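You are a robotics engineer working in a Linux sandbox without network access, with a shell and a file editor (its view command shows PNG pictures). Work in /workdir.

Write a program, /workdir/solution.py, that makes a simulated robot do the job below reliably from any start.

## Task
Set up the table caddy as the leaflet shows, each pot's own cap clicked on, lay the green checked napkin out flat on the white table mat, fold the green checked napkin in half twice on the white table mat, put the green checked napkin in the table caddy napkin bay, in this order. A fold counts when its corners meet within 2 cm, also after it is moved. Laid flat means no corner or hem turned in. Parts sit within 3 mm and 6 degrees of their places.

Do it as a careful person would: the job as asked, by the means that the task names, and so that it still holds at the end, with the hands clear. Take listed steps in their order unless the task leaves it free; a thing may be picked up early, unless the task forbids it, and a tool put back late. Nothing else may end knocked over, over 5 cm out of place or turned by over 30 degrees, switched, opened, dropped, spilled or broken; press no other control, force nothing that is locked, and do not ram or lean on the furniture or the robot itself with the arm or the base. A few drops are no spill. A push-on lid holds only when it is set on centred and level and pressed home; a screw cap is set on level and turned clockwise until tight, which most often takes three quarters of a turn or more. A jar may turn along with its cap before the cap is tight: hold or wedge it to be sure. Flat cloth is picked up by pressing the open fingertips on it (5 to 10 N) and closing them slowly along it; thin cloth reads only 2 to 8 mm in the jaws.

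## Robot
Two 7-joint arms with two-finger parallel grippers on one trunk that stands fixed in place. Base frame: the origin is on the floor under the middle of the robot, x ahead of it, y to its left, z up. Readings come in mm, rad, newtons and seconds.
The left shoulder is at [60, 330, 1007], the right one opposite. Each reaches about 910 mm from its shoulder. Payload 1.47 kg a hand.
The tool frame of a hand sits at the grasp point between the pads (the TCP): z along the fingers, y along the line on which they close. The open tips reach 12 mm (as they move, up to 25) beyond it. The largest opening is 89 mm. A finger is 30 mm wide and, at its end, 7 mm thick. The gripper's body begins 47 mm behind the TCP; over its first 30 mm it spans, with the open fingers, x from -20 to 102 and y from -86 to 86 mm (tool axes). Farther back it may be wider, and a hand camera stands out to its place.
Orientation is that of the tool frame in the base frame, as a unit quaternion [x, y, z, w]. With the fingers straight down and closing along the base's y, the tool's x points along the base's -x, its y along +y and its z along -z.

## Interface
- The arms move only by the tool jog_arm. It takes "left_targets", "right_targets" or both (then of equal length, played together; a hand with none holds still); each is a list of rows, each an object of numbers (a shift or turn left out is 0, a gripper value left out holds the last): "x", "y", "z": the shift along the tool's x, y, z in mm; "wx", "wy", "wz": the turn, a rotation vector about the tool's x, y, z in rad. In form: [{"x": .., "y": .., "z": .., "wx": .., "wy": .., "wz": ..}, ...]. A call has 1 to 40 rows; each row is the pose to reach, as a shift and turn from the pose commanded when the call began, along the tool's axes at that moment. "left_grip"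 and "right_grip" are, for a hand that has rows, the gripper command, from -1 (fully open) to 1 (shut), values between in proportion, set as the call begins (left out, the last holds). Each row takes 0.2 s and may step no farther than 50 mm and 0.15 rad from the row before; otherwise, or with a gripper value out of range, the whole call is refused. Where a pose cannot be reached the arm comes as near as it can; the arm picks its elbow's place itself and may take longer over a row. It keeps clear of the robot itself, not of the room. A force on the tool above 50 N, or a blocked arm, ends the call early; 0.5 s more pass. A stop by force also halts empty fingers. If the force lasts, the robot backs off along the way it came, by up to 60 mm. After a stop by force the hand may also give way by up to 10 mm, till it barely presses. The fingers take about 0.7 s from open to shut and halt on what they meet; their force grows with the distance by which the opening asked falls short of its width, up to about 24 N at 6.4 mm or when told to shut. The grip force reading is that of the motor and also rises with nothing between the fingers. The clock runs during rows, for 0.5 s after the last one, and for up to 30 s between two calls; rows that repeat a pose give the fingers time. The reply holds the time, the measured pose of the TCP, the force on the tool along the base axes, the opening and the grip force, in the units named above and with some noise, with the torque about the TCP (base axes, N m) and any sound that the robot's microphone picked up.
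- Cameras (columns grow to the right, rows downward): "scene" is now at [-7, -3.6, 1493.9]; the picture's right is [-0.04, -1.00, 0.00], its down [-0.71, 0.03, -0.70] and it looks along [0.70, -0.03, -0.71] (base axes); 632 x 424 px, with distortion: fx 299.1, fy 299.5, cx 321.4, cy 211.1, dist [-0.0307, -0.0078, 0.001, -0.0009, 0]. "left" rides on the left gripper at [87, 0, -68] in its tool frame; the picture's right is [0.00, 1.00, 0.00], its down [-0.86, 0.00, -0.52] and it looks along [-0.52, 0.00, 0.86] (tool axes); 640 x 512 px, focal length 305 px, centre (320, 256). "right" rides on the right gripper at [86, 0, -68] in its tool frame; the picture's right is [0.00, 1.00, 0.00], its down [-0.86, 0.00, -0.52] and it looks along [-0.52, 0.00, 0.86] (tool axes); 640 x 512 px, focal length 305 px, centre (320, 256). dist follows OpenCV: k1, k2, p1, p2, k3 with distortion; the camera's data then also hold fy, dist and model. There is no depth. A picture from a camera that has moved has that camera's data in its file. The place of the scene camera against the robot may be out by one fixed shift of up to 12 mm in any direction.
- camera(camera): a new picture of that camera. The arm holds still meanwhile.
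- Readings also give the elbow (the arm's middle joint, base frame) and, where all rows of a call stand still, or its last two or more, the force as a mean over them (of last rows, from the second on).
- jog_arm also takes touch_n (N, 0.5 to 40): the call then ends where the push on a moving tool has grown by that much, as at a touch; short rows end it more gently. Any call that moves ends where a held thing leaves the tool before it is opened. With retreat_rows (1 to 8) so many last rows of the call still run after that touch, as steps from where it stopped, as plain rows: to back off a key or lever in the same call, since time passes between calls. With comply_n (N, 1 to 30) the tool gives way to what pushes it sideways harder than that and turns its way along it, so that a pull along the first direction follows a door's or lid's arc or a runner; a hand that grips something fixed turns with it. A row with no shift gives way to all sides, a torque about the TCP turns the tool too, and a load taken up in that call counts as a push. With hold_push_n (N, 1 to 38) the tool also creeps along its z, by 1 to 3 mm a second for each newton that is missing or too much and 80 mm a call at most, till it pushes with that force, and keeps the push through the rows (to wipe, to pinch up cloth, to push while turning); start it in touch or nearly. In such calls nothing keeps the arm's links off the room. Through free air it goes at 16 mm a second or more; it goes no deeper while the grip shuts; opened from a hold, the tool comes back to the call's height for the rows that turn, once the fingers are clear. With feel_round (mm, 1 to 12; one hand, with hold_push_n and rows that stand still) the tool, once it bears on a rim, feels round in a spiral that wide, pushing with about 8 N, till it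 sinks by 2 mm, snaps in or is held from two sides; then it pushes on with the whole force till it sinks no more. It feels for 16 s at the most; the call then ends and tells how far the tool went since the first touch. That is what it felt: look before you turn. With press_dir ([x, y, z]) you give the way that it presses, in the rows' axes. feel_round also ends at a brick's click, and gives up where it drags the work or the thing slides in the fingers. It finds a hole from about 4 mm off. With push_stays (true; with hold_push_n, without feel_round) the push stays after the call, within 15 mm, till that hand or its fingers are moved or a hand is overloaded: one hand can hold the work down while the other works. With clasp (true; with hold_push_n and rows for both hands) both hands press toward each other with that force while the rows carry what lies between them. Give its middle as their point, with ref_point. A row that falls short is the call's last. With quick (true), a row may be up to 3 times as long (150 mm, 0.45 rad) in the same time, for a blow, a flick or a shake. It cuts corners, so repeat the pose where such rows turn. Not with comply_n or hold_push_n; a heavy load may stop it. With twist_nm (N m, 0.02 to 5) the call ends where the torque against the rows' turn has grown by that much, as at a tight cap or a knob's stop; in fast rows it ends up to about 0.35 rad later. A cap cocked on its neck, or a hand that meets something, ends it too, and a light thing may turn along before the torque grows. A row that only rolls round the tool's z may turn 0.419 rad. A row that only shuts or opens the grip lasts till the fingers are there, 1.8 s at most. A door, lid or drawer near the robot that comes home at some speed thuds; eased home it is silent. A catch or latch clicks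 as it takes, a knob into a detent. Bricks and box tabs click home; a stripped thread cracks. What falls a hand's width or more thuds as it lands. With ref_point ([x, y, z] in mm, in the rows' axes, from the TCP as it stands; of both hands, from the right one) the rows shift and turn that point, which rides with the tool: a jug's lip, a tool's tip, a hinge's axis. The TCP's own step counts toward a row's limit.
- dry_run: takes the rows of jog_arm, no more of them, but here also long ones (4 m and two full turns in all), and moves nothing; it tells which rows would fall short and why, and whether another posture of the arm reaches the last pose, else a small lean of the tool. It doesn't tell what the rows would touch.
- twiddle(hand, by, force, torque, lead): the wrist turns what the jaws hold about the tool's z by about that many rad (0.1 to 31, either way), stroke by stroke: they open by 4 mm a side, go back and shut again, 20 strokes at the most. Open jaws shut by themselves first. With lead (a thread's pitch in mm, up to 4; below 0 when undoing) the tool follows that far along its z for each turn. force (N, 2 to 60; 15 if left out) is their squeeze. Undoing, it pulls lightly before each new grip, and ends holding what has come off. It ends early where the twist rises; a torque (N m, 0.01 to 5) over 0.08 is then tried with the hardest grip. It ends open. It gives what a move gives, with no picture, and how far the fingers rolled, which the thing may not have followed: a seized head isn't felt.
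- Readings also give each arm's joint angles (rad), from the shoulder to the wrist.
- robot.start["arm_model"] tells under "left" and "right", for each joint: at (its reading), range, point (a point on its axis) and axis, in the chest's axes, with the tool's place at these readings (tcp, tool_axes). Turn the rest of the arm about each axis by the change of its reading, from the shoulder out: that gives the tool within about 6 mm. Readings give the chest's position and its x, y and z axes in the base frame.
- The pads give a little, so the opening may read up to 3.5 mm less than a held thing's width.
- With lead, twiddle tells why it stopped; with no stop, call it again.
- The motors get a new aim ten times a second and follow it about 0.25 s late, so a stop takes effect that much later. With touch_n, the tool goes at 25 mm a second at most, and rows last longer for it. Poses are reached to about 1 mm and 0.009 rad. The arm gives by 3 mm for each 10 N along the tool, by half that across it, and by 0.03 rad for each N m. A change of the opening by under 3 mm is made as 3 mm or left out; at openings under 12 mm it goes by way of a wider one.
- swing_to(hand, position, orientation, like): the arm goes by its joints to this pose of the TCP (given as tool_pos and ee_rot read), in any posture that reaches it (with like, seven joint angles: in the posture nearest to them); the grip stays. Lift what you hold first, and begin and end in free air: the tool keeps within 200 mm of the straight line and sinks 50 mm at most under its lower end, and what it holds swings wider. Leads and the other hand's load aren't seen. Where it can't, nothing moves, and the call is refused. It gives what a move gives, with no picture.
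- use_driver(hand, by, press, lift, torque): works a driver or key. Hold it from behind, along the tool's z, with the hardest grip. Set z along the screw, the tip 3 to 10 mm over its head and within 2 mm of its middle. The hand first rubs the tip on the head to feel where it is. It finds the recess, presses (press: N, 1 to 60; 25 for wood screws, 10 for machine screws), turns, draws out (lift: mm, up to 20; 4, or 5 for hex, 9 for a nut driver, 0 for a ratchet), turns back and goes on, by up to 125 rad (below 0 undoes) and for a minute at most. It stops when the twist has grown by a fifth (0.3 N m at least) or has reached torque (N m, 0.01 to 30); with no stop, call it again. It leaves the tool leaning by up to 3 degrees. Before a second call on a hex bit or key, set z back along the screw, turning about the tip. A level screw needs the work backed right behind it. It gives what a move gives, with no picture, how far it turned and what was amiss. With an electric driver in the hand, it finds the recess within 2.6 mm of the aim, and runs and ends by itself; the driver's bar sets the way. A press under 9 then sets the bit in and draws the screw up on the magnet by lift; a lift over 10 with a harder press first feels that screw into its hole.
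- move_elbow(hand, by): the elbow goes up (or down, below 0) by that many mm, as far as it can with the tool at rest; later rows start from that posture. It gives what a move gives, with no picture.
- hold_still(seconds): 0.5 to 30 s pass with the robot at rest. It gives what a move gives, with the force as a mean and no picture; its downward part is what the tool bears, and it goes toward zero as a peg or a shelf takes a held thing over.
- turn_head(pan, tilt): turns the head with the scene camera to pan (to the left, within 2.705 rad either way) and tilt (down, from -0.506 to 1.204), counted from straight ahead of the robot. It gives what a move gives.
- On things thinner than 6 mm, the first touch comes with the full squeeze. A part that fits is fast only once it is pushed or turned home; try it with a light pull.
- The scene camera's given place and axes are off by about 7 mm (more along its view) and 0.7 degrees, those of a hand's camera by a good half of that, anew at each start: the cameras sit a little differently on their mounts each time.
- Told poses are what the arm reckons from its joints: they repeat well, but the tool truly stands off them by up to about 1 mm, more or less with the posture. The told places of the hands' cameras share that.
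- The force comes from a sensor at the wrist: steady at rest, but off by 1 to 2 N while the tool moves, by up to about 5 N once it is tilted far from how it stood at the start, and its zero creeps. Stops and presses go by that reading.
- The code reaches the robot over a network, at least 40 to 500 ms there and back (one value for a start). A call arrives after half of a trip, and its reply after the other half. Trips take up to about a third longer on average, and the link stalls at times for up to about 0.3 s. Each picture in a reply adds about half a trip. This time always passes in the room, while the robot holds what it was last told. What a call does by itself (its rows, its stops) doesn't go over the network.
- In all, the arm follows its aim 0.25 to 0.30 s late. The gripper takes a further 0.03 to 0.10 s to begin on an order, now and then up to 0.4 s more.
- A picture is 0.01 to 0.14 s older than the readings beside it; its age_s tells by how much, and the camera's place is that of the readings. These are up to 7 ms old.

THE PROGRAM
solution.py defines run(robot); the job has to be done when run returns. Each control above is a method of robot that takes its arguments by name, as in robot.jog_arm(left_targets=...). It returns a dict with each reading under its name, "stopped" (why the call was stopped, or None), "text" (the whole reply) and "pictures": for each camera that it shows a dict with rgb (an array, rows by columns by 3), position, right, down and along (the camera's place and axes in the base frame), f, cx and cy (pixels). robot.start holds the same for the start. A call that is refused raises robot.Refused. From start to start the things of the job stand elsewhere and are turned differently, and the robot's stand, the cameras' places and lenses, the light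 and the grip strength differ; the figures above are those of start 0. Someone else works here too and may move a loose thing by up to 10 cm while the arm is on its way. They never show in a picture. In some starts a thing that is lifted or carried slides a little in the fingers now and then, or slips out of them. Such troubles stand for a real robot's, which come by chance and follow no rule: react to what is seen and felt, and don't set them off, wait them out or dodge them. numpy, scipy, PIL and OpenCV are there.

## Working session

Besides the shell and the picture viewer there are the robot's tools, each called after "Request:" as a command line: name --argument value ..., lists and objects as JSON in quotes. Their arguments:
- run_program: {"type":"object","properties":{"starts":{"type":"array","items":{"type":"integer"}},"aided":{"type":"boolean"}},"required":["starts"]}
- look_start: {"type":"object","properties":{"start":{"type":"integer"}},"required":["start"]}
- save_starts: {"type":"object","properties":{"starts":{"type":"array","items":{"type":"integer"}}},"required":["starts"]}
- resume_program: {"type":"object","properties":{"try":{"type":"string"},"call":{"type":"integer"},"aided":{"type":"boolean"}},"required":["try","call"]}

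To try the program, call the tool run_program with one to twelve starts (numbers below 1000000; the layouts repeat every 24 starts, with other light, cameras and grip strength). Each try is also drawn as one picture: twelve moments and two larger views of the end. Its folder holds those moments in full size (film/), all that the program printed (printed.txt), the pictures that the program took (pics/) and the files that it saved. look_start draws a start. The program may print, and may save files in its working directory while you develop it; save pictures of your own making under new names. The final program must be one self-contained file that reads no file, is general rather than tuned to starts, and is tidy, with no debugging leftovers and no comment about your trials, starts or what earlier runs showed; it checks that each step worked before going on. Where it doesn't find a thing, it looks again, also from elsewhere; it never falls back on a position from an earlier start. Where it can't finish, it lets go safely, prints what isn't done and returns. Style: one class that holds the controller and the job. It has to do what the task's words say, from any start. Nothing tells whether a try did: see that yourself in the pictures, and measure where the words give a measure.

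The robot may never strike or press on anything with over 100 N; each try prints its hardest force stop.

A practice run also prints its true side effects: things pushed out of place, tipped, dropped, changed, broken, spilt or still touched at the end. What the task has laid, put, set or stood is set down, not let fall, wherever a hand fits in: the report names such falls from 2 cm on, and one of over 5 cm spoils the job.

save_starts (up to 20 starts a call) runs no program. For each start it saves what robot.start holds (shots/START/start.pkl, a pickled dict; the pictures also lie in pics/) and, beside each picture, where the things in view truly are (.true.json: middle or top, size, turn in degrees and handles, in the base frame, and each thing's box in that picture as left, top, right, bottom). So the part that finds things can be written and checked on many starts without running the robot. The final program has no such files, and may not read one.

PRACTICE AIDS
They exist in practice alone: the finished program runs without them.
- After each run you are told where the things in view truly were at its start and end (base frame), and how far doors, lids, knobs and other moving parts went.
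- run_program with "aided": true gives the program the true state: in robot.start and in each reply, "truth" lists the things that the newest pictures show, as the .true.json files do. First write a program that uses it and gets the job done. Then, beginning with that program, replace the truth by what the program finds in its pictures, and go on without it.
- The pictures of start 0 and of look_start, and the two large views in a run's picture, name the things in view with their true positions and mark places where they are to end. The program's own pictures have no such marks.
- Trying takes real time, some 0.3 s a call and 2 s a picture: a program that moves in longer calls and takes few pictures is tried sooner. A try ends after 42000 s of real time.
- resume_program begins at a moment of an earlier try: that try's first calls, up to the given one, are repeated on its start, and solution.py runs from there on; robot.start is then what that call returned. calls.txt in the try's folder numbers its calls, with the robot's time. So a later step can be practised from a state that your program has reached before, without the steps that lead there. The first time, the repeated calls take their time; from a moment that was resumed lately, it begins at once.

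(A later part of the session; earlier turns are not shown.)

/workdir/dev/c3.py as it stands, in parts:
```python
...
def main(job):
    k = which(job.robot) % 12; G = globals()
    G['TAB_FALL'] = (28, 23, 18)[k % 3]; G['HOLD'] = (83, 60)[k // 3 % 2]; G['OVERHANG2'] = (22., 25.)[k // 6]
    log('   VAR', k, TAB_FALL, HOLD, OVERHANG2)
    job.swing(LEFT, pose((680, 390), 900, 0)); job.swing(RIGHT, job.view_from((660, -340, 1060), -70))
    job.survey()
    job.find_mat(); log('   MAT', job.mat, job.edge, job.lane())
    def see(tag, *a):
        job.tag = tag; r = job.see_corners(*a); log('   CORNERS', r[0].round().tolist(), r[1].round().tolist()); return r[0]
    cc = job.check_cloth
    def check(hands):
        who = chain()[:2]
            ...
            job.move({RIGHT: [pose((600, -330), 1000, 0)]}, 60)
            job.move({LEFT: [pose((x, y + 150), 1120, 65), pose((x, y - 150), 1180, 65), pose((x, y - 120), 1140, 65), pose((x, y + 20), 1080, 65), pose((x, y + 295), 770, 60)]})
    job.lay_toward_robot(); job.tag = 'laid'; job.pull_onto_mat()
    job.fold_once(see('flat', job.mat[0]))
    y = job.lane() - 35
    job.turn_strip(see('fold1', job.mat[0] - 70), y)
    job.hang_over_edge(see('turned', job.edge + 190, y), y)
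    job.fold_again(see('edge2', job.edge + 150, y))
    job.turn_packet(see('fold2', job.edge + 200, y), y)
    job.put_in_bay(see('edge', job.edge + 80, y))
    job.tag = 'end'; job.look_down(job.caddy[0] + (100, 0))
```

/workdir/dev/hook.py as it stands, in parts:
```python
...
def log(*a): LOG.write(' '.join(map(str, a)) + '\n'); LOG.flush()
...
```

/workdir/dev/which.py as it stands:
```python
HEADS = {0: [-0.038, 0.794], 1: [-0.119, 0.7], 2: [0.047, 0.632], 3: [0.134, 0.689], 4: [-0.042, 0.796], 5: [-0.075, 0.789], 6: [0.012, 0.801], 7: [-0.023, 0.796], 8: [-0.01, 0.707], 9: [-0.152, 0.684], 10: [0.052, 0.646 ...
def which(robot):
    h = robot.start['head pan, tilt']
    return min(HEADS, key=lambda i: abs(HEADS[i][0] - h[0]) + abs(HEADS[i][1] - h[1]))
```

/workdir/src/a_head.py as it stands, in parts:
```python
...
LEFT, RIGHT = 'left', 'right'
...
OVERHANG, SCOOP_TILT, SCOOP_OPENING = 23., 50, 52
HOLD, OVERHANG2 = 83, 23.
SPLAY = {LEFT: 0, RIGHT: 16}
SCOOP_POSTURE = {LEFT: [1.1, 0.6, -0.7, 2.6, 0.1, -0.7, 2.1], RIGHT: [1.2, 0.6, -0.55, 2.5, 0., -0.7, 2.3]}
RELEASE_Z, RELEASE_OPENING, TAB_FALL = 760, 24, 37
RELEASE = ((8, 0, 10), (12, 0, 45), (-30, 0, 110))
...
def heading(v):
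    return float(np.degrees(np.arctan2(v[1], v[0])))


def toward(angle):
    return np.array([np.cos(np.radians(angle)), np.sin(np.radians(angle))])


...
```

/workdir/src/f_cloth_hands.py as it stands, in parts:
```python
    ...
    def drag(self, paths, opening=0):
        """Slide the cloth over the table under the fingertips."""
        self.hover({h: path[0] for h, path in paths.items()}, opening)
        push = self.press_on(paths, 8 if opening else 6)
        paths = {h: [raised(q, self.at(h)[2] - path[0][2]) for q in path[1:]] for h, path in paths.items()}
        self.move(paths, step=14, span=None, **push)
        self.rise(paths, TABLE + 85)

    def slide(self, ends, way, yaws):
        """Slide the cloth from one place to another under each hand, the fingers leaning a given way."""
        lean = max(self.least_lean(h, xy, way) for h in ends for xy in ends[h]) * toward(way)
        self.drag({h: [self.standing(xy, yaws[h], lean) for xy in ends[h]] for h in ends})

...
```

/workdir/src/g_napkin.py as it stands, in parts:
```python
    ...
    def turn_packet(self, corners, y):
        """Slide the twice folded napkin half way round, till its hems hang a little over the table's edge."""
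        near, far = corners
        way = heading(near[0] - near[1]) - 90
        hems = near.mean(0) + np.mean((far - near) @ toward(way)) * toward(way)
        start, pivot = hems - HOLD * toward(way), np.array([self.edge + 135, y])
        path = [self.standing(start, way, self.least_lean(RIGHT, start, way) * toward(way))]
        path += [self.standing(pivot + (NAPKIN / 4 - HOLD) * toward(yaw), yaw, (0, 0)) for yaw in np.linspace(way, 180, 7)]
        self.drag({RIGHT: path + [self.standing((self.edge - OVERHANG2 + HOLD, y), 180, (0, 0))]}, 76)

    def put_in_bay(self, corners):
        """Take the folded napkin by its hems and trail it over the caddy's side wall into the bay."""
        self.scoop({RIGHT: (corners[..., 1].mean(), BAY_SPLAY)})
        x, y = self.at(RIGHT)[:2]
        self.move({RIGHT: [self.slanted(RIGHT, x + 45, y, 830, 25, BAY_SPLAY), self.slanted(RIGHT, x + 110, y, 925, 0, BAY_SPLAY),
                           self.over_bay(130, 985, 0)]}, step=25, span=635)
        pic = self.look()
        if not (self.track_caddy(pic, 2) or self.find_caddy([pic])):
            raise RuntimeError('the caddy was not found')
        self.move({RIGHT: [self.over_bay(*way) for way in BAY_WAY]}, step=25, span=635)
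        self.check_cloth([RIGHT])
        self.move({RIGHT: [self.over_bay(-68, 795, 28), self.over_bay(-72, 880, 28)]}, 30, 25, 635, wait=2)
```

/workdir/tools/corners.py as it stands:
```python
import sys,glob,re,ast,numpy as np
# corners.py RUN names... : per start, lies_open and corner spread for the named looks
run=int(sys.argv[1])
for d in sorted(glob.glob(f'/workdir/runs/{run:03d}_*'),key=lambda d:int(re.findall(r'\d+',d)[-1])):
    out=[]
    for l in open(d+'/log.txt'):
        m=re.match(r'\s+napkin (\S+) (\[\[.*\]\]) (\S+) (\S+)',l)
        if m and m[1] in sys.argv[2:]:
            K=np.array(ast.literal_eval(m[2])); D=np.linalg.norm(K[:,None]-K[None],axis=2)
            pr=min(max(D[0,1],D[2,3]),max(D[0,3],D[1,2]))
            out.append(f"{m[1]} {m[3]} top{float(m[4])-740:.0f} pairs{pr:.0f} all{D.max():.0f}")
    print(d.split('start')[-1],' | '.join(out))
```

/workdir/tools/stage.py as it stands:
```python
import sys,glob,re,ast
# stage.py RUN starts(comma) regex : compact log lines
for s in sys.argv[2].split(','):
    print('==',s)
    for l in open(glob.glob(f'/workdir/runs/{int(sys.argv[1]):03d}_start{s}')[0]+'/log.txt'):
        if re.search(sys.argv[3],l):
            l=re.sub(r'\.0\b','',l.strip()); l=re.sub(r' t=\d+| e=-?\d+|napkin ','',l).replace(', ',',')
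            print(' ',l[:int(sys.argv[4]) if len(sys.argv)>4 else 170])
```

View /workdir/view/a.png

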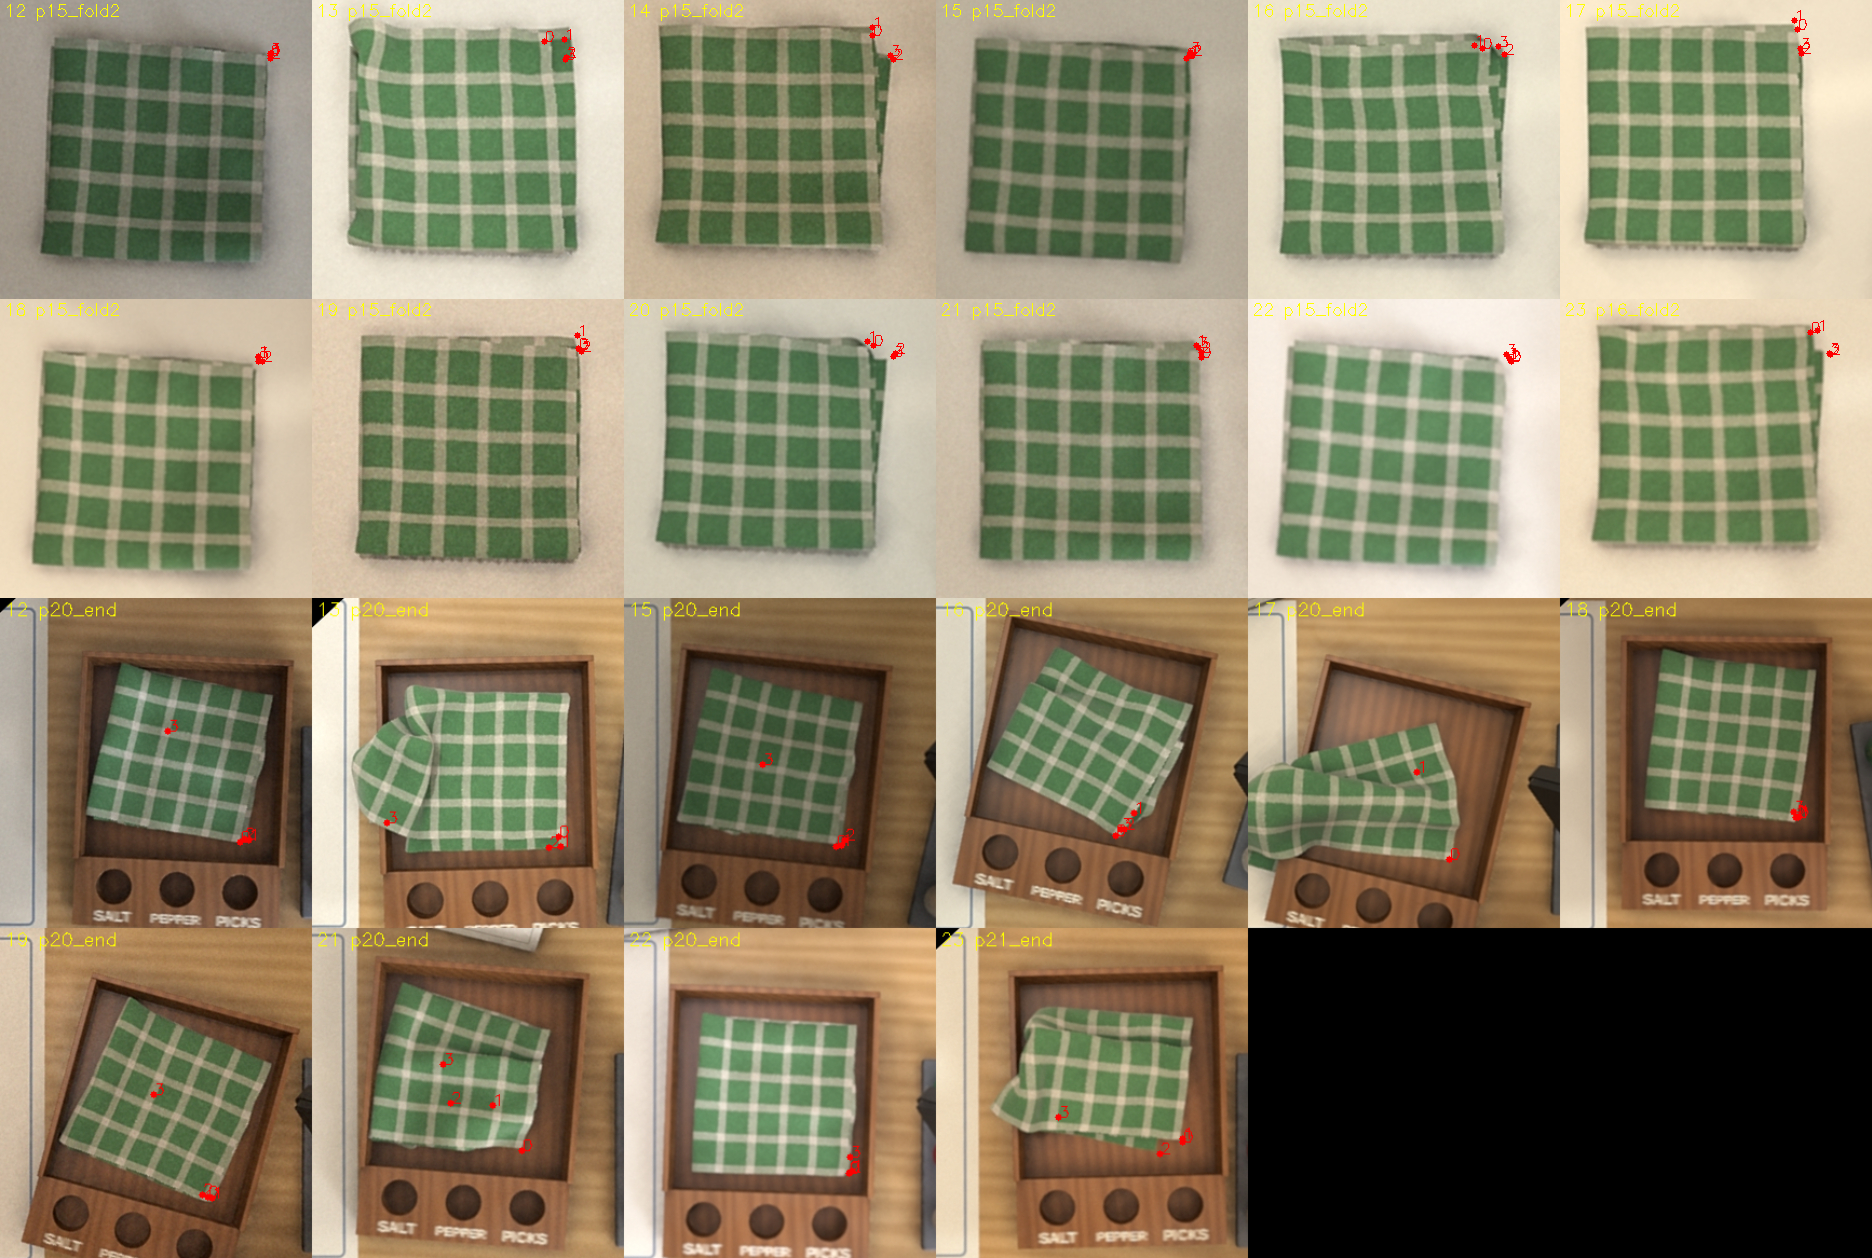

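```bash
cd /workdir
python3 - <<'EOF'
p='src/f_cloth_hands.py'; s=open(p).read()
s=s.replace("8 if opening else 6","6"); open(p,'w').write(s)
p='src/g_napkin.py'; s=open(p).read()
s=s.replace("180, (0, 0))]}, 76)","180, (0, 0))]}, TURN_OPENING)")
s=s.replace('''    def put_in_bay(self, corners):''','''    def slide_packet(self, corners, y):
        near, far = corners
        way = heading(near[0] - near[1]) - 90
        self.slide({RIGHT: (near.mean(0) + 42 * toward(way), (self.edge - OVERHANG2 + 42, y))}, 0, {RIGHT: -90})

    def put_in_bay(self, corners):''')
open(p,'w').write(s)
p='src/a_head.py'; s=open(p).read()
s=s.replace("760, 24, 37","760, 24, 29").replace("HOLD, OVERHANG2 = 83, 23.","HOLD, OVERHANG2, TURN_OPENING = 83, 23., 44")
open(p,'w').write(s)
s=open('dev/c3.py').read()
s=s.replace("G['TAB_FALL'] = (28, 23, 18)[k % 3]; G['HOLD'] = (83, 60)[k // 3 % 2]; G['OVERHANG2'] = (22., 25.)[k // 6]","hems = k % 3 == 2; G['OVERHANG2'] = 27. if hems else (23., 26.)[k % 3]; G['TURN_OPENING'] = (44, 24)[k // 6]; G['HOLD'] = 70")
s=s.replace("log('   VAR', k, TAB_FALL, HOLD, OVERHANG2)","log('   VAR', k, hems, OVERHANG2, TURN_OPENING)")
s=s.replace("job.turn_packet(see(","(job.turn_packet if hems else job.slide_packet)(see(")
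open('dev/c4.py','w').write(s)
EOF
bash tools/build.sh dev/which.py dev/c4.py; R=runs/024_start0; for s in 0 2; do python3 tools/mock.py $s $R/p0[1-7]* $R/p09* $R/p10* $R/p1[4-9]* $R/p2*; done
```

```text
1173 solution.py
ok 97 calls 190.8 s /tmp/tmprfhnlgc8 warn []
ok 97 calls 193.4 s /tmp/tmpqd8wcgxa warn []
```

Request:
run_program --starts '[0,1,2,3,4,5,6,7,8,9,10,11]' --aided true

```text
start 0: the program ran to its end; ended at 357 s after 137 calls; force stops 0; side effects: none; picture: runs/026_start0/film.png
truly, at the start (base frame, mm): wooden table caddy middle [688.0, -230.0, 756.0], turned -96.0 degrees; salt cellar middle [579.0, -414.0, 778.0], turned 173.0 degrees; pepper pot middle [648.0, -422.0, 778.0], turned 173.0 degrees; toothpick pot middle [718.0, -430.0, 778.0], turned 173.0 degrees; white pot cap middle [640.0, -492.0, 755.0], turned 173.0 degrees; red pot cap middle [709.0, -500.0, 755.0], turned 173.0 degrees; green pot cap middle [570.0, -484.0, 755.0], turned 173.0 degrees; green checked napkin middle [688.0, 350.0, 759.0], its own corners [[692.0, 364.0, 741.0], [604.0, 409.0, 741.0], [657.0, 300.0, 741.0], [834.0, 322.0, 741.0]], 25% lying open; white table mat top [735.0, 79.0, 740.0], turned -90.0 degrees; table caddy napkin bay top [721.0, -233.0, 746.0], turned -96.0 degrees
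truly, at the end (base frame, mm): wooden table caddy middle [688.0, -230.0, 756.0], turned -96.0 degrees; salt cellar middle [579.0, -414.0, 778.0], turned 173.0 degrees; pepper pot middle [648.0, -422.0, 778.0], turned 173.0 degrees; toothpick pot middle [718.0, -430.0, 778.0], turned 173.0 degrees; white pot cap middle [640.0, -492.0, 755.0], turned 173.0 degrees; red pot cap middle [709.0, -500.0, 755.0], turned 173.0 degrees; green pot cap middle [570.0, -484.0, 755.0], turned 173.0 degrees; green checked napkin middle [725.0, -231.0, 748.0], its own corners [[813.0, -163.0, 750.0], [810.0, -163.0, 749.0], [815.0, -161.0, 748.0], [815.0, -162.0, 747.0]], 26% lying open; white table mat top [735.0, 79.0, 740.0], turned -90.0 degrees; table caddy napkin bay top [721.0, -233.0, 746.0], turned -96.0 degrees; little grey board middle [644.0, -457.0, 744.0], turned -97.0 degrees; table caddy leaflet middle [1026.0, -142.0, 873.0], turned -98.0 degrees

start 1: the program ran to its end; ended at 270 s after 117 calls; force stops 0; side effects: none; picture: runs/026_start1/film.png
truly, at the start (base frame, mm): wooden table caddy middle [696.0, -240.0, 756.0], turned -78.0 degrees; salt cellar middle [605.0, -418.0, 778.0], turned 180.0 degrees; pepper pot middle [675.0, -418.0, 778.0], turned 180.0 degrees; toothpick pot middle [745.0, -418.0, 778.0], turned 180.0 degrees; white pot cap middle [675.0, -488.0, 755.0], turned 180.0 degrees; red pot cap middle [745.0, -488.0, 755.0], turned 180.0 degrees; green pot cap middle [605.0, -488.0, 755.0], turned 180.0 degrees; green checked napkin middle [688.0, 350.0, 759.0], its own corners [[692.0, 364.0, 741.0], [604.0, 409.0, 741.0], [657.0, 300.0, 741.0], [834.0, 322.0, 741.0]], 25% lying open; white table mat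 top [735.0, 79.0, 740.0], turned -90.0 degrees; table caddy napkin bay top [728.0, -233.0, 746.0], turned -78.0 degrees
truly, at the end (base frame, mm): wooden table caddy middle [696.0, -240.0, 756.0], turned -78.0 degrees; salt cellar middle [605.0, -418.0, 778.0], turned 180.0 degrees; pepper pot middle [675.0, -418.0, 778.0], turned 180.0 degrees; toothpick pot middle [745.0, -418.0, 778.0], turned 180.0 degrees; white pot cap middle [675.0, -488.0, 755.0], turned 180.0 degrees; red pot cap middle [745.0, -488.0, 755.0], turned 180.0 degrees; green pot cap middle [605.0, -488.0, 755.0], turned 180.0 degrees; green checked napkin middle [734.0, -235.0, 748.0], its own corners [[793.0, -151.0, 752.0], [796.0, -143.0, 757.0], [799.0, -144.0, 750.0], [804.0, -145.0, 747.0]], 26% lying open; white table mat top [735.0, 79.0, 740.0], turned -90.0 degrees; table caddy napkin bay top [728.0, -233.0, 746.0], turned -78.0 degrees; little grey board middle [675.0, -453.0, 744.0], turned -90.0 degrees

start 2: the program ran to its end; ended at 281 s after 118 calls; force stops 0; side effects: none; picture: runs/026_start2/film.png
truly, at the start (base frame, mm): wooden table caddy middle [729.0, -226.0, 756.0], turned -98.0 degrees; salt cellar middle [620.0, -430.0, 778.0], turned -173.0 degrees; pepper pot middle [689.0, -422.0, 778.0], turned -173.0 degrees; toothpick pot middle [759.0, -414.0, 778.0], turned -173.0 degrees; white pot cap middle [697.0, -491.0, 755.0], turned -173.0 degrees; red pot cap middle [767.0, -483.0, 755.0], turned -173.0 degrees; green pot cap middle [628.0, -499.0, 755.0], turned -173.0 degrees; green checked napkin middle [688.0, 350.0, 759.0], its own corners [[692.0, 364.0, 741.0], [604.0, 409.0, 741.0], [657.0, 300.0, 741.0], [834.0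, 322.0, 741.0]], 25% lying open; white table mat top [735.0, 79.0, 740.0], turned -90.0 degrees; table caddy napkin bay top [762.0, -231.0, 746.0], turned -98.0 degrees
truly, at the end (base frame, mm): wooden table caddy middle [729.0, -226.0, 756.0], turned -98.0 degrees; salt cellar middle [620.0, -430.0, 778.0], turned -173.0 degrees; pepper pot middle [689.0, -422.0, 778.0], turned -173.0 degrees; toothpick pot middle [759.0, -414.0, 778.0], turned -173.0 degrees; white pot cap middle [697.0, -491.0, 755.0], turned -173.0 degrees; red pot cap middle [767.0, -483.0, 755.0], turned -173.0 degrees; green pot cap middle [628.0, -499.0, 755.0], turned -173.0 degrees; green checked napkin middle [775.0, -226.0, 749.0], its own corners [[685.0, -286.0, 748.0], [687.0, -301.0, 748.0], [677.0, -279.0, 747.0], [776.0, -224.0, 746.0]], 27% lying open; white table mat top [735.0, 79.0, 740.0], turned -90.0 degrees; table caddy napkin bay top [762.0, -231.0, 746.0], turned -98.0 degrees; little grey board middle [693.0, -457.0, 744.0], turned -83.0 degrees

start 3: the program ran to its end; ended at 265 s after 117 calls; force stops 0; side effects: none; picture: runs/026_start3/film.png
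truly, at the start (base frame, mm): wooden table caddy middle [700.0, -219.0, 756.0], turned -100.0 degrees; salt cellar middle [574.0, -427.0, 778.0], turned -173.0 degrees; pepper pot middle [644.0, -418.0, 778.0], turned -173.0 degrees; toothpick pot middle [713.0, -410.0, 778.0], turned -173.0 degrees; white pot cap middle [652.0, -488.0, 755.0], turned -173.0 degrees; red pot cap middle [722.0, -479.0, 755.0], turned -173.0 degrees; green pot cap middle [583.0, -496.0, 755.0], turned -173.0 degrees; green checked napkin middle [688.0, 350.0, 759.0], its own corners [[692.0, 364.0, 741.0], [604.0, 409.0, 741.0], [657.0, 300.0, 741.0], [834.0, 322.0, 741.0]], 25% lying open; white table mat top [735.0, 79.0, 740.0], turned -90.0 degrees; table caddy napkin bay top [733.0, -225.0, 746.0], turned -100.0 degrees
truly, at the end (base frame, mm): wooden table caddy middle [700.0, -219.0, 756.0], turned -100.0 degrees; salt cellar middle [574.0, -427.0, 778.0], turned -173.0 degrees; pepper pot middle [644.0, -418.0, 778.0], turned -173.0 degrees; toothpick pot middle [713.0, -410.0, 778.0], turned -173.0 degrees; white pot cap middle [652.0, -488.0, 755.0], turned -173.0 degrees; red pot cap middle [722.0, -479.0, 755.0], turned -173.0 degrees; green pot cap middle [583.0, -496.0, 755.0], turned -173.0 degrees; green checked napkin middle [733.0, -225.0, 750.0], its own corners [[825.0, -166.0, 750.0], [825.0, -161.0, 748.0], [826.0, -160.0, 747.0], [796.0, -158.0, 747.0]], 25% lying open; white table mat top [735.0, 79.0, 740.0], turned -90.0 degrees; table caddy napkin bay top [733.0, -225.0, 746.0], turned -100.0 degrees; little grey board middle [648.0, -453.0, 744.0], turned -83.0 degrees; table caddy leaflet middle [1040.0, -85.0, 873.0], turned -97.0 degrees

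start 4: the program ran to its end; ended at 291 s after 117 calls; force stops 0; side effects: none; picture: runs/026_start4/film.png
truly, at the start (base frame, mm): wooden table caddy middle [713.0, -215.0, 756.0], turned -83.0 degrees; salt cellar middle [606.0, -400.0, 778.0], turned 166.0 degrees; pepper pot middle [673.0, -417.0, 778.0], turned 166.0 degrees; toothpick pot middle [741.0, -434.0, 778.0], turned 166.0 degrees; white pot cap middle [656.0, -485.0, 755.0], turned 166.0 degrees; red pot cap middle [724.0, -502.0, 755.0], turned 166.0 degrees; green pot cap middle [589.0, -468.0, 755.0], turned 166.0 degrees; green checked napkin middle [688.0, 350.0, 759.0], its own corners [[692.0, 364.0, 741.0], [604.0, 409.0, 741.0], [657.0, 300.0, 741.0], [834.0, 322.0, 741.0]], 25% lying open; white table mat top [735.0, 79.0, 740.0], turned -90.0 degrees; table caddy napkin bay top [746.0, -210.0, 746.0], turned -83.0 degrees
truly, at the end (base frame, mm): wooden table caddy middle [713.0, -215.0, 756.0], turned -83.0 degrees; salt cellar middle [606.0, -400.0, 778.0], turned 166.0 degrees; pepper pot middle [673.0, -417.0, 778.0], turned 166.0 degrees; toothpick pot middle [741.0, -434.0, 778.0], turned 166.0 degrees; white pot cap middle [656.0, -485.0, 755.0], turned 166.0 degrees; red pot cap middle [724.0, -502.0, 755.0], turned 166.0 degrees; green pot cap middle [589.0, -468.0, 755.0], turned 166.0 degrees; green checked napkin middle [752.0, -212.0, 748.0], its own corners [[816.0, -132.0, 750.0], [817.0, -123.0, 750.0], [828.0, -127.0, 748.0], [826.0, -128.0, 747.0]], 27% lying open; white table mat top [735.0, 79.0, 740.0], turned -90.0 degrees; table caddy napkin bay top [746.0, -210.0, 746.0], turned -83.0 degrees; little grey board middle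 [665.0, -451.0, 744.0], turned -104.0 degrees; table caddy leaflet middle [1021.0, -103.0, 873.0], turned -100.0 degrees

start 5: the program ran to its end; ended at 279 s after 118 calls; force stops 0; side effects: none; picture: runs/026_start5/film.png
truly, at the start (base frame, mm): wooden table caddy middle [733.0, -250.0, 756.0], turned -91.0 degrees; salt cellar middle [605.0, -418.0, 778.0], turned 180.0 degrees; pepper pot middle [675.0, -418.0, 778.0], turned 180.0 degrees; toothpick pot middle [745.0, -418.0, 778.0], turned 180.0 degrees; white pot cap middle [675.0, -488.0, 755.0], turned 180.0 degrees; red pot cap middle [745.0, -488.0, 755.0], turned 180.0 degrees; green pot cap middle [605.0, -488.0, 755.0], turned 180.0 degrees; green checked napkin middle [688.0, 350.0, 759.0], its own corners [[692.0, 364.0, 741.0], [604.0, 409.0, 741.0], [657.0, 300.0, 741.0], [834.0, 322.0, 741.0]], 25% lying open; white table mat top [735.0, 79.0, 740.0], turned -90.0 degrees; table caddy napkin bay top [766.0, -250.0, 746.0], turned -91.0 degrees; little grey board middle [675.0, -453.0, 744.0], turned -90.0 degrees
truly, at the end (base frame, mm): wooden table caddy middle [733.0, -250.0, 756.0], turned -91.0 degrees; salt cellar middle [605.0, -418.0, 778.0], turned 180.0 degrees; pepper pot middle [675.0, -418.0, 778.0], turned 180.0 degrees; toothpick pot middle [745.0, -418.0, 778.0], turned 180.0 degrees; white pot cap middle [675.0, -488.0, 755.0], turned 180.0 degrees; red pot cap middle [745.0, -488.0, 755.0], turned 180.0 degrees; green pot cap middle [605.0, -488.0, 755.0], turned 180.0 degrees; green checked napkin middle [770.0, -254.0, 749.0], its own corners [[687.0, -323.0, 750.0], [687.0, -325.0, 749.0], [687.0, -327.0, 748.0], [687.0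, -324.0, 747.0]], 26% lying open; white table mat top [735.0, 79.0, 740.0], turned -90.0 degrees; table caddy napkin bay top [766.0, -250.0, 746.0], turned -91.0 degrees; little grey board middle [675.0, -453.0, 744.0], turned -90.0 degrees

start 6: the program ran to its end; ended at 268 s after 118 calls; force stops 0; side effects: none; picture: runs/026_start6/film.png
truly, at the start (base frame, mm): wooden table caddy middle [692.0, -217.0, 756.0], turned -82.0 degrees; salt cellar middle [600.0, -424.0, 778.0], turned -178.0 degrees; pepper pot middle [670.0, -422.0, 778.0], turned -178.0 degrees; toothpick pot middle [740.0, -420.0, 778.0], turned -178.0 degrees; white pot cap middle [672.0, -492.0, 755.0], turned -178.0 degrees; red pot cap middle [742.0, -490.0, 755.0], turned -178.0 degrees; green pot cap middle [602.0, -494.0, 755.0], turned -178.0 degrees; green checked napkin middle [688.0, 350.0, 759.0], its own corners [[692.0, 364.0, 741.0], [604.0, 409.0, 741.0], [657.0, 300.0, 741.0], [834.0, 322.0, 741.0]], 25% lying open; white table mat top [735.0, 79.0, 740.0], turned -90.0 degrees; table caddy napkin bay top [725.0, -213.0, 746.0], turned -82.0 degrees
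truly, at the end (base frame, mm): wooden table caddy middle [692.0, -217.0, 756.0], turned -82.0 degrees; salt cellar middle [600.0, -424.0, 778.0], turned -178.0 degrees; pepper pot middle [670.0, -422.0, 778.0], turned -178.0 degrees; toothpick pot middle [740.0, -420.0, 778.0], turned -178.0 degrees; white pot cap middle [672.0, -492.0, 755.0], turned -178.0 degrees; red pot cap middle [742.0, -490.0, 755.0], turned -178.0 degrees; green pot cap middle [602.0, -494.0, 755.0], turned -178.0 degrees; green checked napkin middle [729.0, -211.0, 748.0], its own corners [[796.0, -126.0, 749.0], [794.0, -120.0, 748.0], [797.0, -124.0, 747.0], [799.0, -124.0, 747.0]], 26% lying open; white table mat top [735.0, 79.0, 740.0], turned -90.0 degrees; table caddy napkin bay top [725.0, -213.0, 746.0], turned -82.0 degrees; little grey board middle [671.0, -457.0, 744.0], turned -88.0 degrees; table caddy leaflet middle [1018.0, -93.0, 873.0], turned -97.0 degrees

start 7: the program ran to its end; ended at 273 s after 117 calls; force stops 0; side effects: none; picture: runs/026_start7/film.png
truly, at the start (base frame, mm): wooden table caddy middle [702.0, -218.0, 756.0], turned -71.0 degrees; salt cellar middle [603.0, -422.0, 778.0], turned -176.0 degrees; pepper pot middle [673.0, -418.0, 778.0], turned -176.0 degrees; toothpick pot middle [743.0, -413.0, 778.0], turned -176.0 degrees; white pot cap middle [678.0, -487.0, 755.0], turned -176.0 degrees; red pot cap middle [748.0, -483.0, 755.0], turned -176.0 degrees; green pot cap middle [608.0, -492.0, 755.0], turned -176.0 degrees; green checked napkin middle [688.0, 350.0, 759.0], its own corners [[692.0, 364.0, 741.0], [604.0, 409.0, 741.0], [657.0, 300.0, 741.0], [834.0, 322.0, 741.0]], 25% lying open; white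 table mat top [735.0, 79.0, 740.0], turned -90.0 degrees; table caddy napkin bay top [733.0, -208.0, 746.0], turned -71.0 degrees
truly, at the end (base frame, mm): wooden table caddy middle [702.0, -218.0, 756.0], turned -71.0 degrees; salt cellar middle [603.0, -422.0, 778.0], turned -176.0 degrees; pepper pot middle [673.0, -418.0, 778.0], turned -176.0 degrees; toothpick pot middle [743.0, -413.0, 778.0], turned -176.0 degrees; white pot cap middle [678.0, -487.0, 755.0], turned -176.0 degrees; red pot cap middle [748.0, -483.0, 755.0], turned -176.0 degrees; green pot cap middle [608.0, -492.0, 755.0], turned -176.0 degrees; green checked napkin middle [743.0, -211.0, 749.0], its own corners [[795.0, -120.0, 749.0], [793.0, -109.0, 748.0], [803.0, -117.0, 747.0], [805.0, -118.0, 747.0]], 27% lying open; white table mat top [735.0, 79.0, 740.0], turned -90.0 degrees; table caddy napkin bay top [733.0, -208.0, 746.0], turned -71.0 degrees; little grey board middle [675.0, -452.0, 744.0], turned -86.0 degrees; table caddy leaflet middle [1036.0, -120.0, 873.0], turned -98.0 degrees

start 8: the program ran to its end; ended at 283 s after 117 calls; force stops 0; side effects: none; picture: runs/026_start8/film.png
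truly, at the start (base frame, mm): wooden table caddy middle [725.0, -229.0, 756.0], turned -82.0 degrees; salt cellar middle [621.0, -428.0, 778.0], turned -172.0 degrees; pepper pot middle [691.0, -419.0, 778.0], turned -172.0 degrees; toothpick pot middle [760.0, -409.0, 778.0], turned -172.0 degrees; white pot cap middle [700.0, -488.0, 755.0], turned -172.0 degrees; red pot cap middle [770.0, -478.0, 755.0], turned -172.0 degrees; green pot cap middle [631.0, -498.0, 755.0], turned -172.0 degrees; green checked napkin middle [688.0, 350.0, 759.0], its own corners [[692.0, 364.0, 741.0], [604.0, 409.0, 741.0], [657.0, 300.0, 741.0], [834.0, 322.0, 741.0]], 25% lying open; white table mat top [735.0, 79.0, 740.0], turned -90.0 degrees; table caddy napkin bay top [758.0, -224.0, 746.0], turned -82.0 degrees
truly, at the end (base frame, mm): wooden table caddy middle [725.0, -229.0, 756.0], turned -82.0 degrees; salt cellar middle [621.0, -428.0, 778.0], turned -172.0 degrees; pepper pot middle [691.0, -419.0, 778.0], turned -172.0 degrees; toothpick pot middle [760.0, -409.0, 778.0], turned -172.0 degrees; white pot cap middle [700.0, -488.0, 755.0], turned -172.0 degrees; red pot cap middle [770.0, -478.0, 755.0], turned -172.0 degrees; green pot cap middle [631.0, -498.0, 755.0], turned -172.0 degrees; green checked napkin middle [770.0, -241.0, 752.0], its own corners [[680.0, -300.0, 749.0], [684.0, -316.0, 750.0], [686.0, -308.0, 747.0], [688.0, -300.0, 746.0]], 26% lying open; white table mat top [735.0, 79.0, 740.0], turned -90.0 degrees; table caddy napkin bay top [758.0, -224.0, 746.0], turned -82.0 degrees; little grey board middle [696.0, -453.0, 744.0], turned -82.0 degrees

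start 9: the program ran to its end; ended at 309 s after 117 calls; force stops 0; side effects: none; picture: runs/026_start9/film.png
truly, at the start (base frame, mm): wooden table caddy middle [723.0, -243.0, 756.0], turned -93.0 degrees; salt cellar middle [581.0, -423.0, 778.0], turned 180.0 degrees; pepper pot middle [651.0, -423.0, 778.0], turned 180.0 degrees; toothpick pot middle [721.0, -423.0, 778.0], turned 180.0 degrees; white pot cap middle [650.0, -493.0, 755.0], turned 180.0 degrees; red pot cap middle [720.0, -493.0, 755.0], turned 180.0 degrees; green pot cap middle [580.0, -493.0, 755.0], turned 180.0 degrees; green checked napkin middle [688.0, 350.0, 759.0], its own corners [[692.0, 364.0, 741.0], [604.0, 409.0, 741.0], [657.0, 300.0, 741.0], [834.0, 322.0, 741.0]], 25% lying open; white table mat top [735.0, 79.0, 740.0], turned -90.0 degrees; table caddy napkin bay top [756.0, -245.0, 746.0], turned -93.0 degrees
truly, at the end (base frame, mm): wooden table caddy middle [723.0, -243.0, 756.0], turned -93.0 degrees; salt cellar middle [581.0, -423.0, 778.0], turned 180.0 degrees; pepper pot middle [651.0, -423.0, 778.0], turned 180.0 degrees; toothpick pot middle [721.0, -423.0, 778.0], turned 180.0 degrees; white pot cap middle [650.0, -493.0, 755.0], turned 180.0 degrees; red pot cap middle [720.0, -493.0, 755.0], turned 180.0 degrees; green pot cap middle [580.0, -493.0, 755.0], turned 180.0 degrees; green checked napkin middle [759.0, -246.0, 751.0], its own corners [[842.0, -180.0, 753.0], [841.0, -174.0, 757.0], [836.0, -168.0, 751.0], [806.0, -173.0, 751.0]], 25% lying open; white table mat top [735.0, 79.0, 740.0], turned -90.0 degrees; table caddy napkin bay top [756.0, -245.0, 746.0], turned -93.0 degrees; little grey board middle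 [651.0, -458.0, 744.0], turned -90.0 degrees

start 10: the program ran to its end; ended at 261 s after 117 calls; force stops 0; side effects: none; picture: runs/026_start10/film.png
truly, at the start (base frame, mm): wooden table caddy middle [707.0, -222.0, 756.0], turned -91.0 degrees; salt cellar middle [612.0, -418.0, 778.0], turned 177.0 degrees; pepper pot middle [682.0, -421.0, 778.0], turned 177.0 degrees; toothpick pot middle [752.0, -425.0, 778.0], turned 177.0 degrees; white pot cap middle [679.0, -491.0, 755.0], turned 177.0 degrees; red pot cap middle [749.0, -495.0, 755.0], turned 177.0 degrees; green pot cap middle [609.0, -488.0, 755.0], turned 177.0 degrees; green checked napkin middle [688.0, 350.0, 759.0], its own corners [[692.0, 364.0, 741.0], [604.0, 409.0, 741.0], [657.0, 300.0, 741.0], [834.0, 322.0, 741.0]], 25% lying open; white table mat top [735.0, 79.0, 740.0], turned -90.0 degrees; table caddy napkin bay top [740.0, -222.0, 746.0], turned -91.0 degrees
truly, at the end (base frame, mm): wooden table caddy middle [718.0, -265.0, 756.0], turned -97.0 degrees; salt cellar middle [612.0, -418.0, 778.0], turned 177.0 degrees; pepper pot middle [682.0, -421.0, 778.0], turned 177.0 degrees; toothpick pot middle [750.0, -429.0, 778.0], turned 171.0 degrees; white pot cap middle [679.0, -491.0, 755.0], turned 177.0 degrees; red pot cap middle [749.0, -495.0, 755.0], turned 177.0 degrees; green pot cap middle [609.0, -488.0, 755.0], turned 177.0 degrees; green checked napkin middle [785.0, -321.0, 760.0], its own corners [[870.0, -254.0, 774.0], [856.0, -253.0, 746.0], [815.0, -250.0, 747.0], [812.0, -257.0, 747.0]], 21% lying open; white table mat top [735.0, 79.0, 740.0], turned -90.0 degrees; table caddy napkin bay top [750.0, -269.0, 746.0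], turned -97.0 degrees; little grey board middle [681.0, -456.0, 744.0], turned -93.0 degrees; table caddy leaflet middle [1034.0, -133.0, 873.0], turned -93.0 degrees

start 11: the program ran to its end; ended at 288 s after 117 calls; force stops 0; side effects: none; picture: runs/026_start11/film.png
truly, at the start (base frame, mm): wooden table caddy middle [711.0, -233.0, 756.0], turned -84.0 degrees; salt cellar middle [590.0, -408.0, 778.0], turned 171.0 degrees; pepper pot middle [659.0, -419.0, 778.0], turned 171.0 degrees; toothpick pot middle [728.0, -429.0, 778.0], turned 171.0 degrees; white pot cap middle [649.0, -488.0, 755.0], turned 171.0 degrees; red pot cap middle [718.0, -498.0, 755.0], turned 171.0 degrees; green pot cap middle [579.0, -478.0, 755.0], turned 171.0 degrees; green checked napkin middle [688.0, 350.0, 759.0], its own corners [[692.0, 364.0, 741.0], [604.0, 409.0, 741.0], [657.0, 300.0, 741.0], [834.0, 322.0, 741.0]], 25% lying open; white table mat top [735.0, 79.0, 740.0], turned -90.0 degrees; table caddy napkin bay top [744.0, -229.0, 746.0], turned -84.0 degrees
truly, at the end (base frame, mm): wooden table caddy middle [711.0, -233.0, 756.0], turned -84.0 degrees; salt cellar middle [590.0, -408.0, 778.0], turned 171.0 degrees; pepper pot middle [659.0, -419.0, 778.0], turned 171.0 degrees; toothpick pot middle [728.0, -429.0, 778.0], turned 171.0 degrees; white pot cap middle [649.0, -488.0, 755.0], turned 171.0 degrees; red pot cap middle [718.0, -498.0, 755.0], turned 171.0 degrees; green pot cap middle [579.0, -478.0, 755.0], turned 171.0 degrees; green checked napkin middle [743.0, -247.0, 751.0], its own corners [[664.0, -319.0, 749.0], [666.0, -323.0, 749.0], [669.0, -329.0, 748.0], [669.0, -331.0, 747.0]], 26%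 lying open; white table mat top [735.0, 79.0, 740.0], turned -90.0 degrees; table caddy napkin bay top [744.0, -229.0, 746.0], turned -84.0 degrees; little grey board middle [654.0, -453.0, 744.0], turned -99.0 degrees
```

```bash
cd /workdir; python3 tools/corners.py 26 flat fold1 fold2 edge end | sed 's/top[0-9]* //g'; python3 tools/stage.py 26 0,1,3,4,6,7,9,10,2,5,8,11 'VAR|TROUBLE|napkin (edge |put_in|Sput)|shift<scoop r\[|ELBOW|REFUSED|stopped' 130; python3 tools/multi.py 26 6 0.85 560,920,-400,-60 end; cp view/a.png view/b.png;  python3 tools/multi.py 26 6 1.3 470,700,-70,170 _edge.; python3 -c "
import cv2,numpy as np
a=cv2.imread('view/a.png');b=cv2.imread('view/b.png');b=cv2.resize(b,(a.shape[1],int(b.shape[0]*a.shape[1]/b.shape[1])));cv2.imwrite('view/a.png',np.vstack([a,b]))"
```

```text
0 flat 0.99 pairs333 all473 | fold1 0.51 pairs6 all336 | fold2 0.26 pairs5 all6 | edge 0.27 pairs3 all5 | end 0.26 pairs3 all5
1 flat 0.99 pairs329 all474 | fold1 0.5 pairs5 all335 | fold2 0.26 pairs13 all21 | edge 0.27 pairs13 all20 | end 0.26 pairs10 all13
2 flat 0.99 pairs327 all474 | fold1 0.5 pairs8 all335 | fold2 0.26 pairs14 all24 | edge 0.25 pairs10 all25 | end 0.27 pairs110 all118
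3 flat 0.98 pairs327 all472 | fold1 0.5 pairs6 all337 | fold2 0.26 pairs9 all9 | edge 0.26 pairs9 all10 | end 0.25 pairs30 all30
4 flat 0.98 pairs329 all474 | fold1 0.51 pairs8 all338 | fold2 0.27 pairs13 all23 | edge 0.27 pairs13 all24 | end 0.27 pairs9 all13
5 flat 0.99 pairs330 all471 | fold1 0.49 pairs4 all334 | fold2 0.26 pairs5 all6 | edge 0.27 pairs3 all7 | end 0.26 pairs3 all4
6 flat 0.99 pairs330 all474 | fold1 0.52 pairs9 all339 | fold2 0.27 pairs12 all15 | edge 0.27 pairs11 all14 | end 0.26 pairs5 all6
7 flat 0.98 pairs329 all476 | fold1 0.5 pairs7 all338 | fold2 0.26 pairs11 all24 | edge 0.26 pairs10 all23 | end 0.27 pairs11 all15
8 flat 0.99 pairs329 all472 | fold1 0.5 pairs3 all335 | fold2 0.25 pairs10 all10 | edge 0.26 pairs9 all10 | end 0.26 pairs9 all17
9 flat 0.99 pairs329 all459 | fold1 0.5 pairs14 all332 | fold2 0.24 pairs10 all16 | edge 0.25 pairs11 all17 | end 0.25 pairs30 all37
10 flat 0.99 pairs327 all472 | fold1 0.5 pairs7 all335 | fold2 0.26 pairs6 all7 | edge 0.27 pairs5 all8 | end 0.21 pairs31 all64
11 flat 0.99 pairs329 all474 | fold1 0.5 pairs6 all336 | fold2 0.27 pairs4 all12 | edge 0.25 pairs6 all14 | end 0.26 pairs4 all13
== 0
  VAR 0 False 23 44
  #37 shift<pinch r[647,107,762,42,7,7] w=0 Fz=-0.1 ! stopped in row 2 (right hand): the held thing left the tool; the commanded pos
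  TROUBLE the is not in the fingers
  edge [[651,-39,743],[650,-36,742],[649,-41,742],[649,-40,741]] 0.27 758
  #127 shift<scoop r[521,44,762,-88,50,5] w=4.1 Fz=0.1
  put_in_bay [[816,-144,856],[810,-142,849],[799,-158,847],[802,-164,850]] 0.07 1013
  Sput_in_bay [[813,-163,750],[810,-163,749],[815,-162,748],[815,-162,747]] 0.24 785
== 1
  VAR 1 False 26 44
  edge [[639,-20,746],[650,-20,752],[638,-35,745],[643,-33,741]] 0.27 757
  #107 shift<scoop r[519,50,762,-88,50,6] w=3.7 Fz=-0.2
  put_in_bay [[780,-97,858],[787,-89,849],[784,-123,848],[790,-126,853]] 0.06 1015
  Sput_in_bay [[793,-151,752],[796,-143,757],[799,-144,750],[804,-145,747]] 0.24 792
== 3
  VAR 3 False 23 44
  edge [[641,-24,744],[650,-23,742],[646,-24,742],[650,-23,741]] 0.26 762
  #107 shift<scoop r[520,54,761,-87,50,6] w=3.2 Fz=-0.7
  put_in_bay [[813,-127,854],[812,-129,844],[806,-139,842],[799,-157,849]] 0.07 1015
  Sput_in_bay [[825,-166,750],[825,-161,748],[826,-160,747],[796,-158,747]] 0.24 789
== 4
  VAR 4 False 26 44
  edge [[640,-22,744],[653,-21,743],[636,-38,741],[643,-35,741]] 0.27 760
  #107 shift<scoop r[519,49,762,-88,50,6] w=3.2 Fz=-0.1
  put_in_bay [[816,-82,864],[812,-87,851],[817,-110,859],[824,-115,862]] 0.08 1019
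  Sput_in_bay [[816,-132,750],[817,-123,750],[828,-127,748],[826,-127,747]] 0.24 794
== 6
  VAR 6 False 23 24
  ! REFUSED swing_to was refused: it found no way there; nothing moved
  edge [[646,-27,744],[656,-23,741],[644,-30,742],[648,-27,741]] 0.27 764
  #107 shift<scoop r[521,52,762,-88,49,6] w=3.2 Fz=-0.9
  put_in_bay [[795,-85,859],[794,-86,847],[798,-94,851],[797,-98,854]] 0.07 1017
  Sput_in_bay [[796,-126,749],[794,-120,748],[797,-124,747],[799,-124,747]] 0.24 788
== 7
  VAR 7 False 26 24
  edge [[643,-1,743],[653,0,741],[635,-14,742],[640,-11,741]] 0.26 756
  #107 shift<scoop r[520,69,762,-88,50,6] w=3.3 Fz=0.4
  put_in_bay [[762,-66,856],[773,-70,845],[783,-81,854],[786,-84,857]] 0.06 1018
  Sput_in_bay [[795,-120,749],[793,-109,748],[803,-117,747],[805,-118,747]] 0.24 795
== 9
  VAR 9 False 23 24
  edge [[638,-27,750],[636,-17,747],[640,-32,741],[644,-31,741]] 0.25 763
  #107 shift<scoop r[521,50,762,-87,50,6] w=3.6 Fz=-0.9
  put_in_bay [[833,-148,863],[832,-148,863],[814,-164,850],[808,-179,856]] 0.07 1018
  Sput_in_bay [[842,-180,753],[841,-174,757],[836,-168,751],[806,-173,751]] 0.23 789
== 10
  VAR 10 False 26 24
  edge [[634,-37,744],[639,-39,744],[637,-38,743],[641,-35,741]] 0.27 750
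  #107 shift<scoop r[523,44,762,-88,50,6] w=3.2 Fz=-0.1
  put_in_bay [[796,-106,851],[796,-112,843],[783,-110,839],[772,-119,842]] 0.07 1013
  Sput_in_bay [[870,-254,773],[855,-252,746],[815,-249,747],[812,-256,747]] 0.21 802
== 2
  VAR 2 True 27 44
  #101 shift<rise r[556,49,805,180,0,0] w=44.5 Fz=0 ! stopped in row 3 (right hand): the held thing left the tool; the commanded pos
  edge [[498,117,743],[488,117,742],[507,133,742],[501,130,741]] 0.25 766
  #108 shift<scoop r[519,54,761,-87,50,6] w=2.8 Fz=0.2
  put_in_bay [[718,-111,957],[717,-113,969],[726,-141,934],[813,-150,921]] 0.11 1010
  Sput_in_bay [[686,-284,759],[690,-297,766],[678,-280,749],[776,-224,747]] 0.25 779
== 5
  VAR 5 True 27 44
  #101 shift<rise r[553,48,802,180,0,0] w=44.3 Fz=0.2 ! stopped in row 3 (right hand): the held thing left the tool; the commanded p
  edge [[489,122,740],[488,125,739],[491,128,740],[491,128,737]] 0.27 760
  #108 shift<scoop r[521,44,762,-88,50,6] w=3.1 Fz=1.1
  put_in_bay [[693,-124,968],[691,-138,966],[689,-140,968],[700,-158,965]] 0.07 1028
  Sput_in_bay [[698,-322,762],[690,-324,759],[689,-327,759],[690,-324,756]] 0.23 792
== 8
  VAR 8 True 27 24
  edge [[491,137,741],[484,143,739],[494,143,740],[492,143,736]] 0.26 751
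  #107 shift<scoop r[521,54,762,-88,50,6] w=13.3 Fz=-1.8
  put_in_bay [[667,-132,974],[686,-147,982],[686,-142,967],[683,-139,961]] 0.09 1036
  Sput_in_bay [[688,-301,755],[703,-315,753],[698,-306,747],[694,-301,747]] 0.23 806
== 11
  VAR 11 True 27 24
  edge [[490,133,739],[488,134,736],[485,137,733],[484,136,727]] 0.25 753
  #107 shift<scoop r[517,47,762,-88,50,6] w=4.2 Fz=-1.5
  put_in_bay [[644,-117,978],[644,-118,980],[645,-123,988],[685,-156,961]] 0.09 1035
  Sput_in_bay [[664,-313,771],[668,-317,768],[672,-325,768],[683,-328,747]] 0.24 807
```

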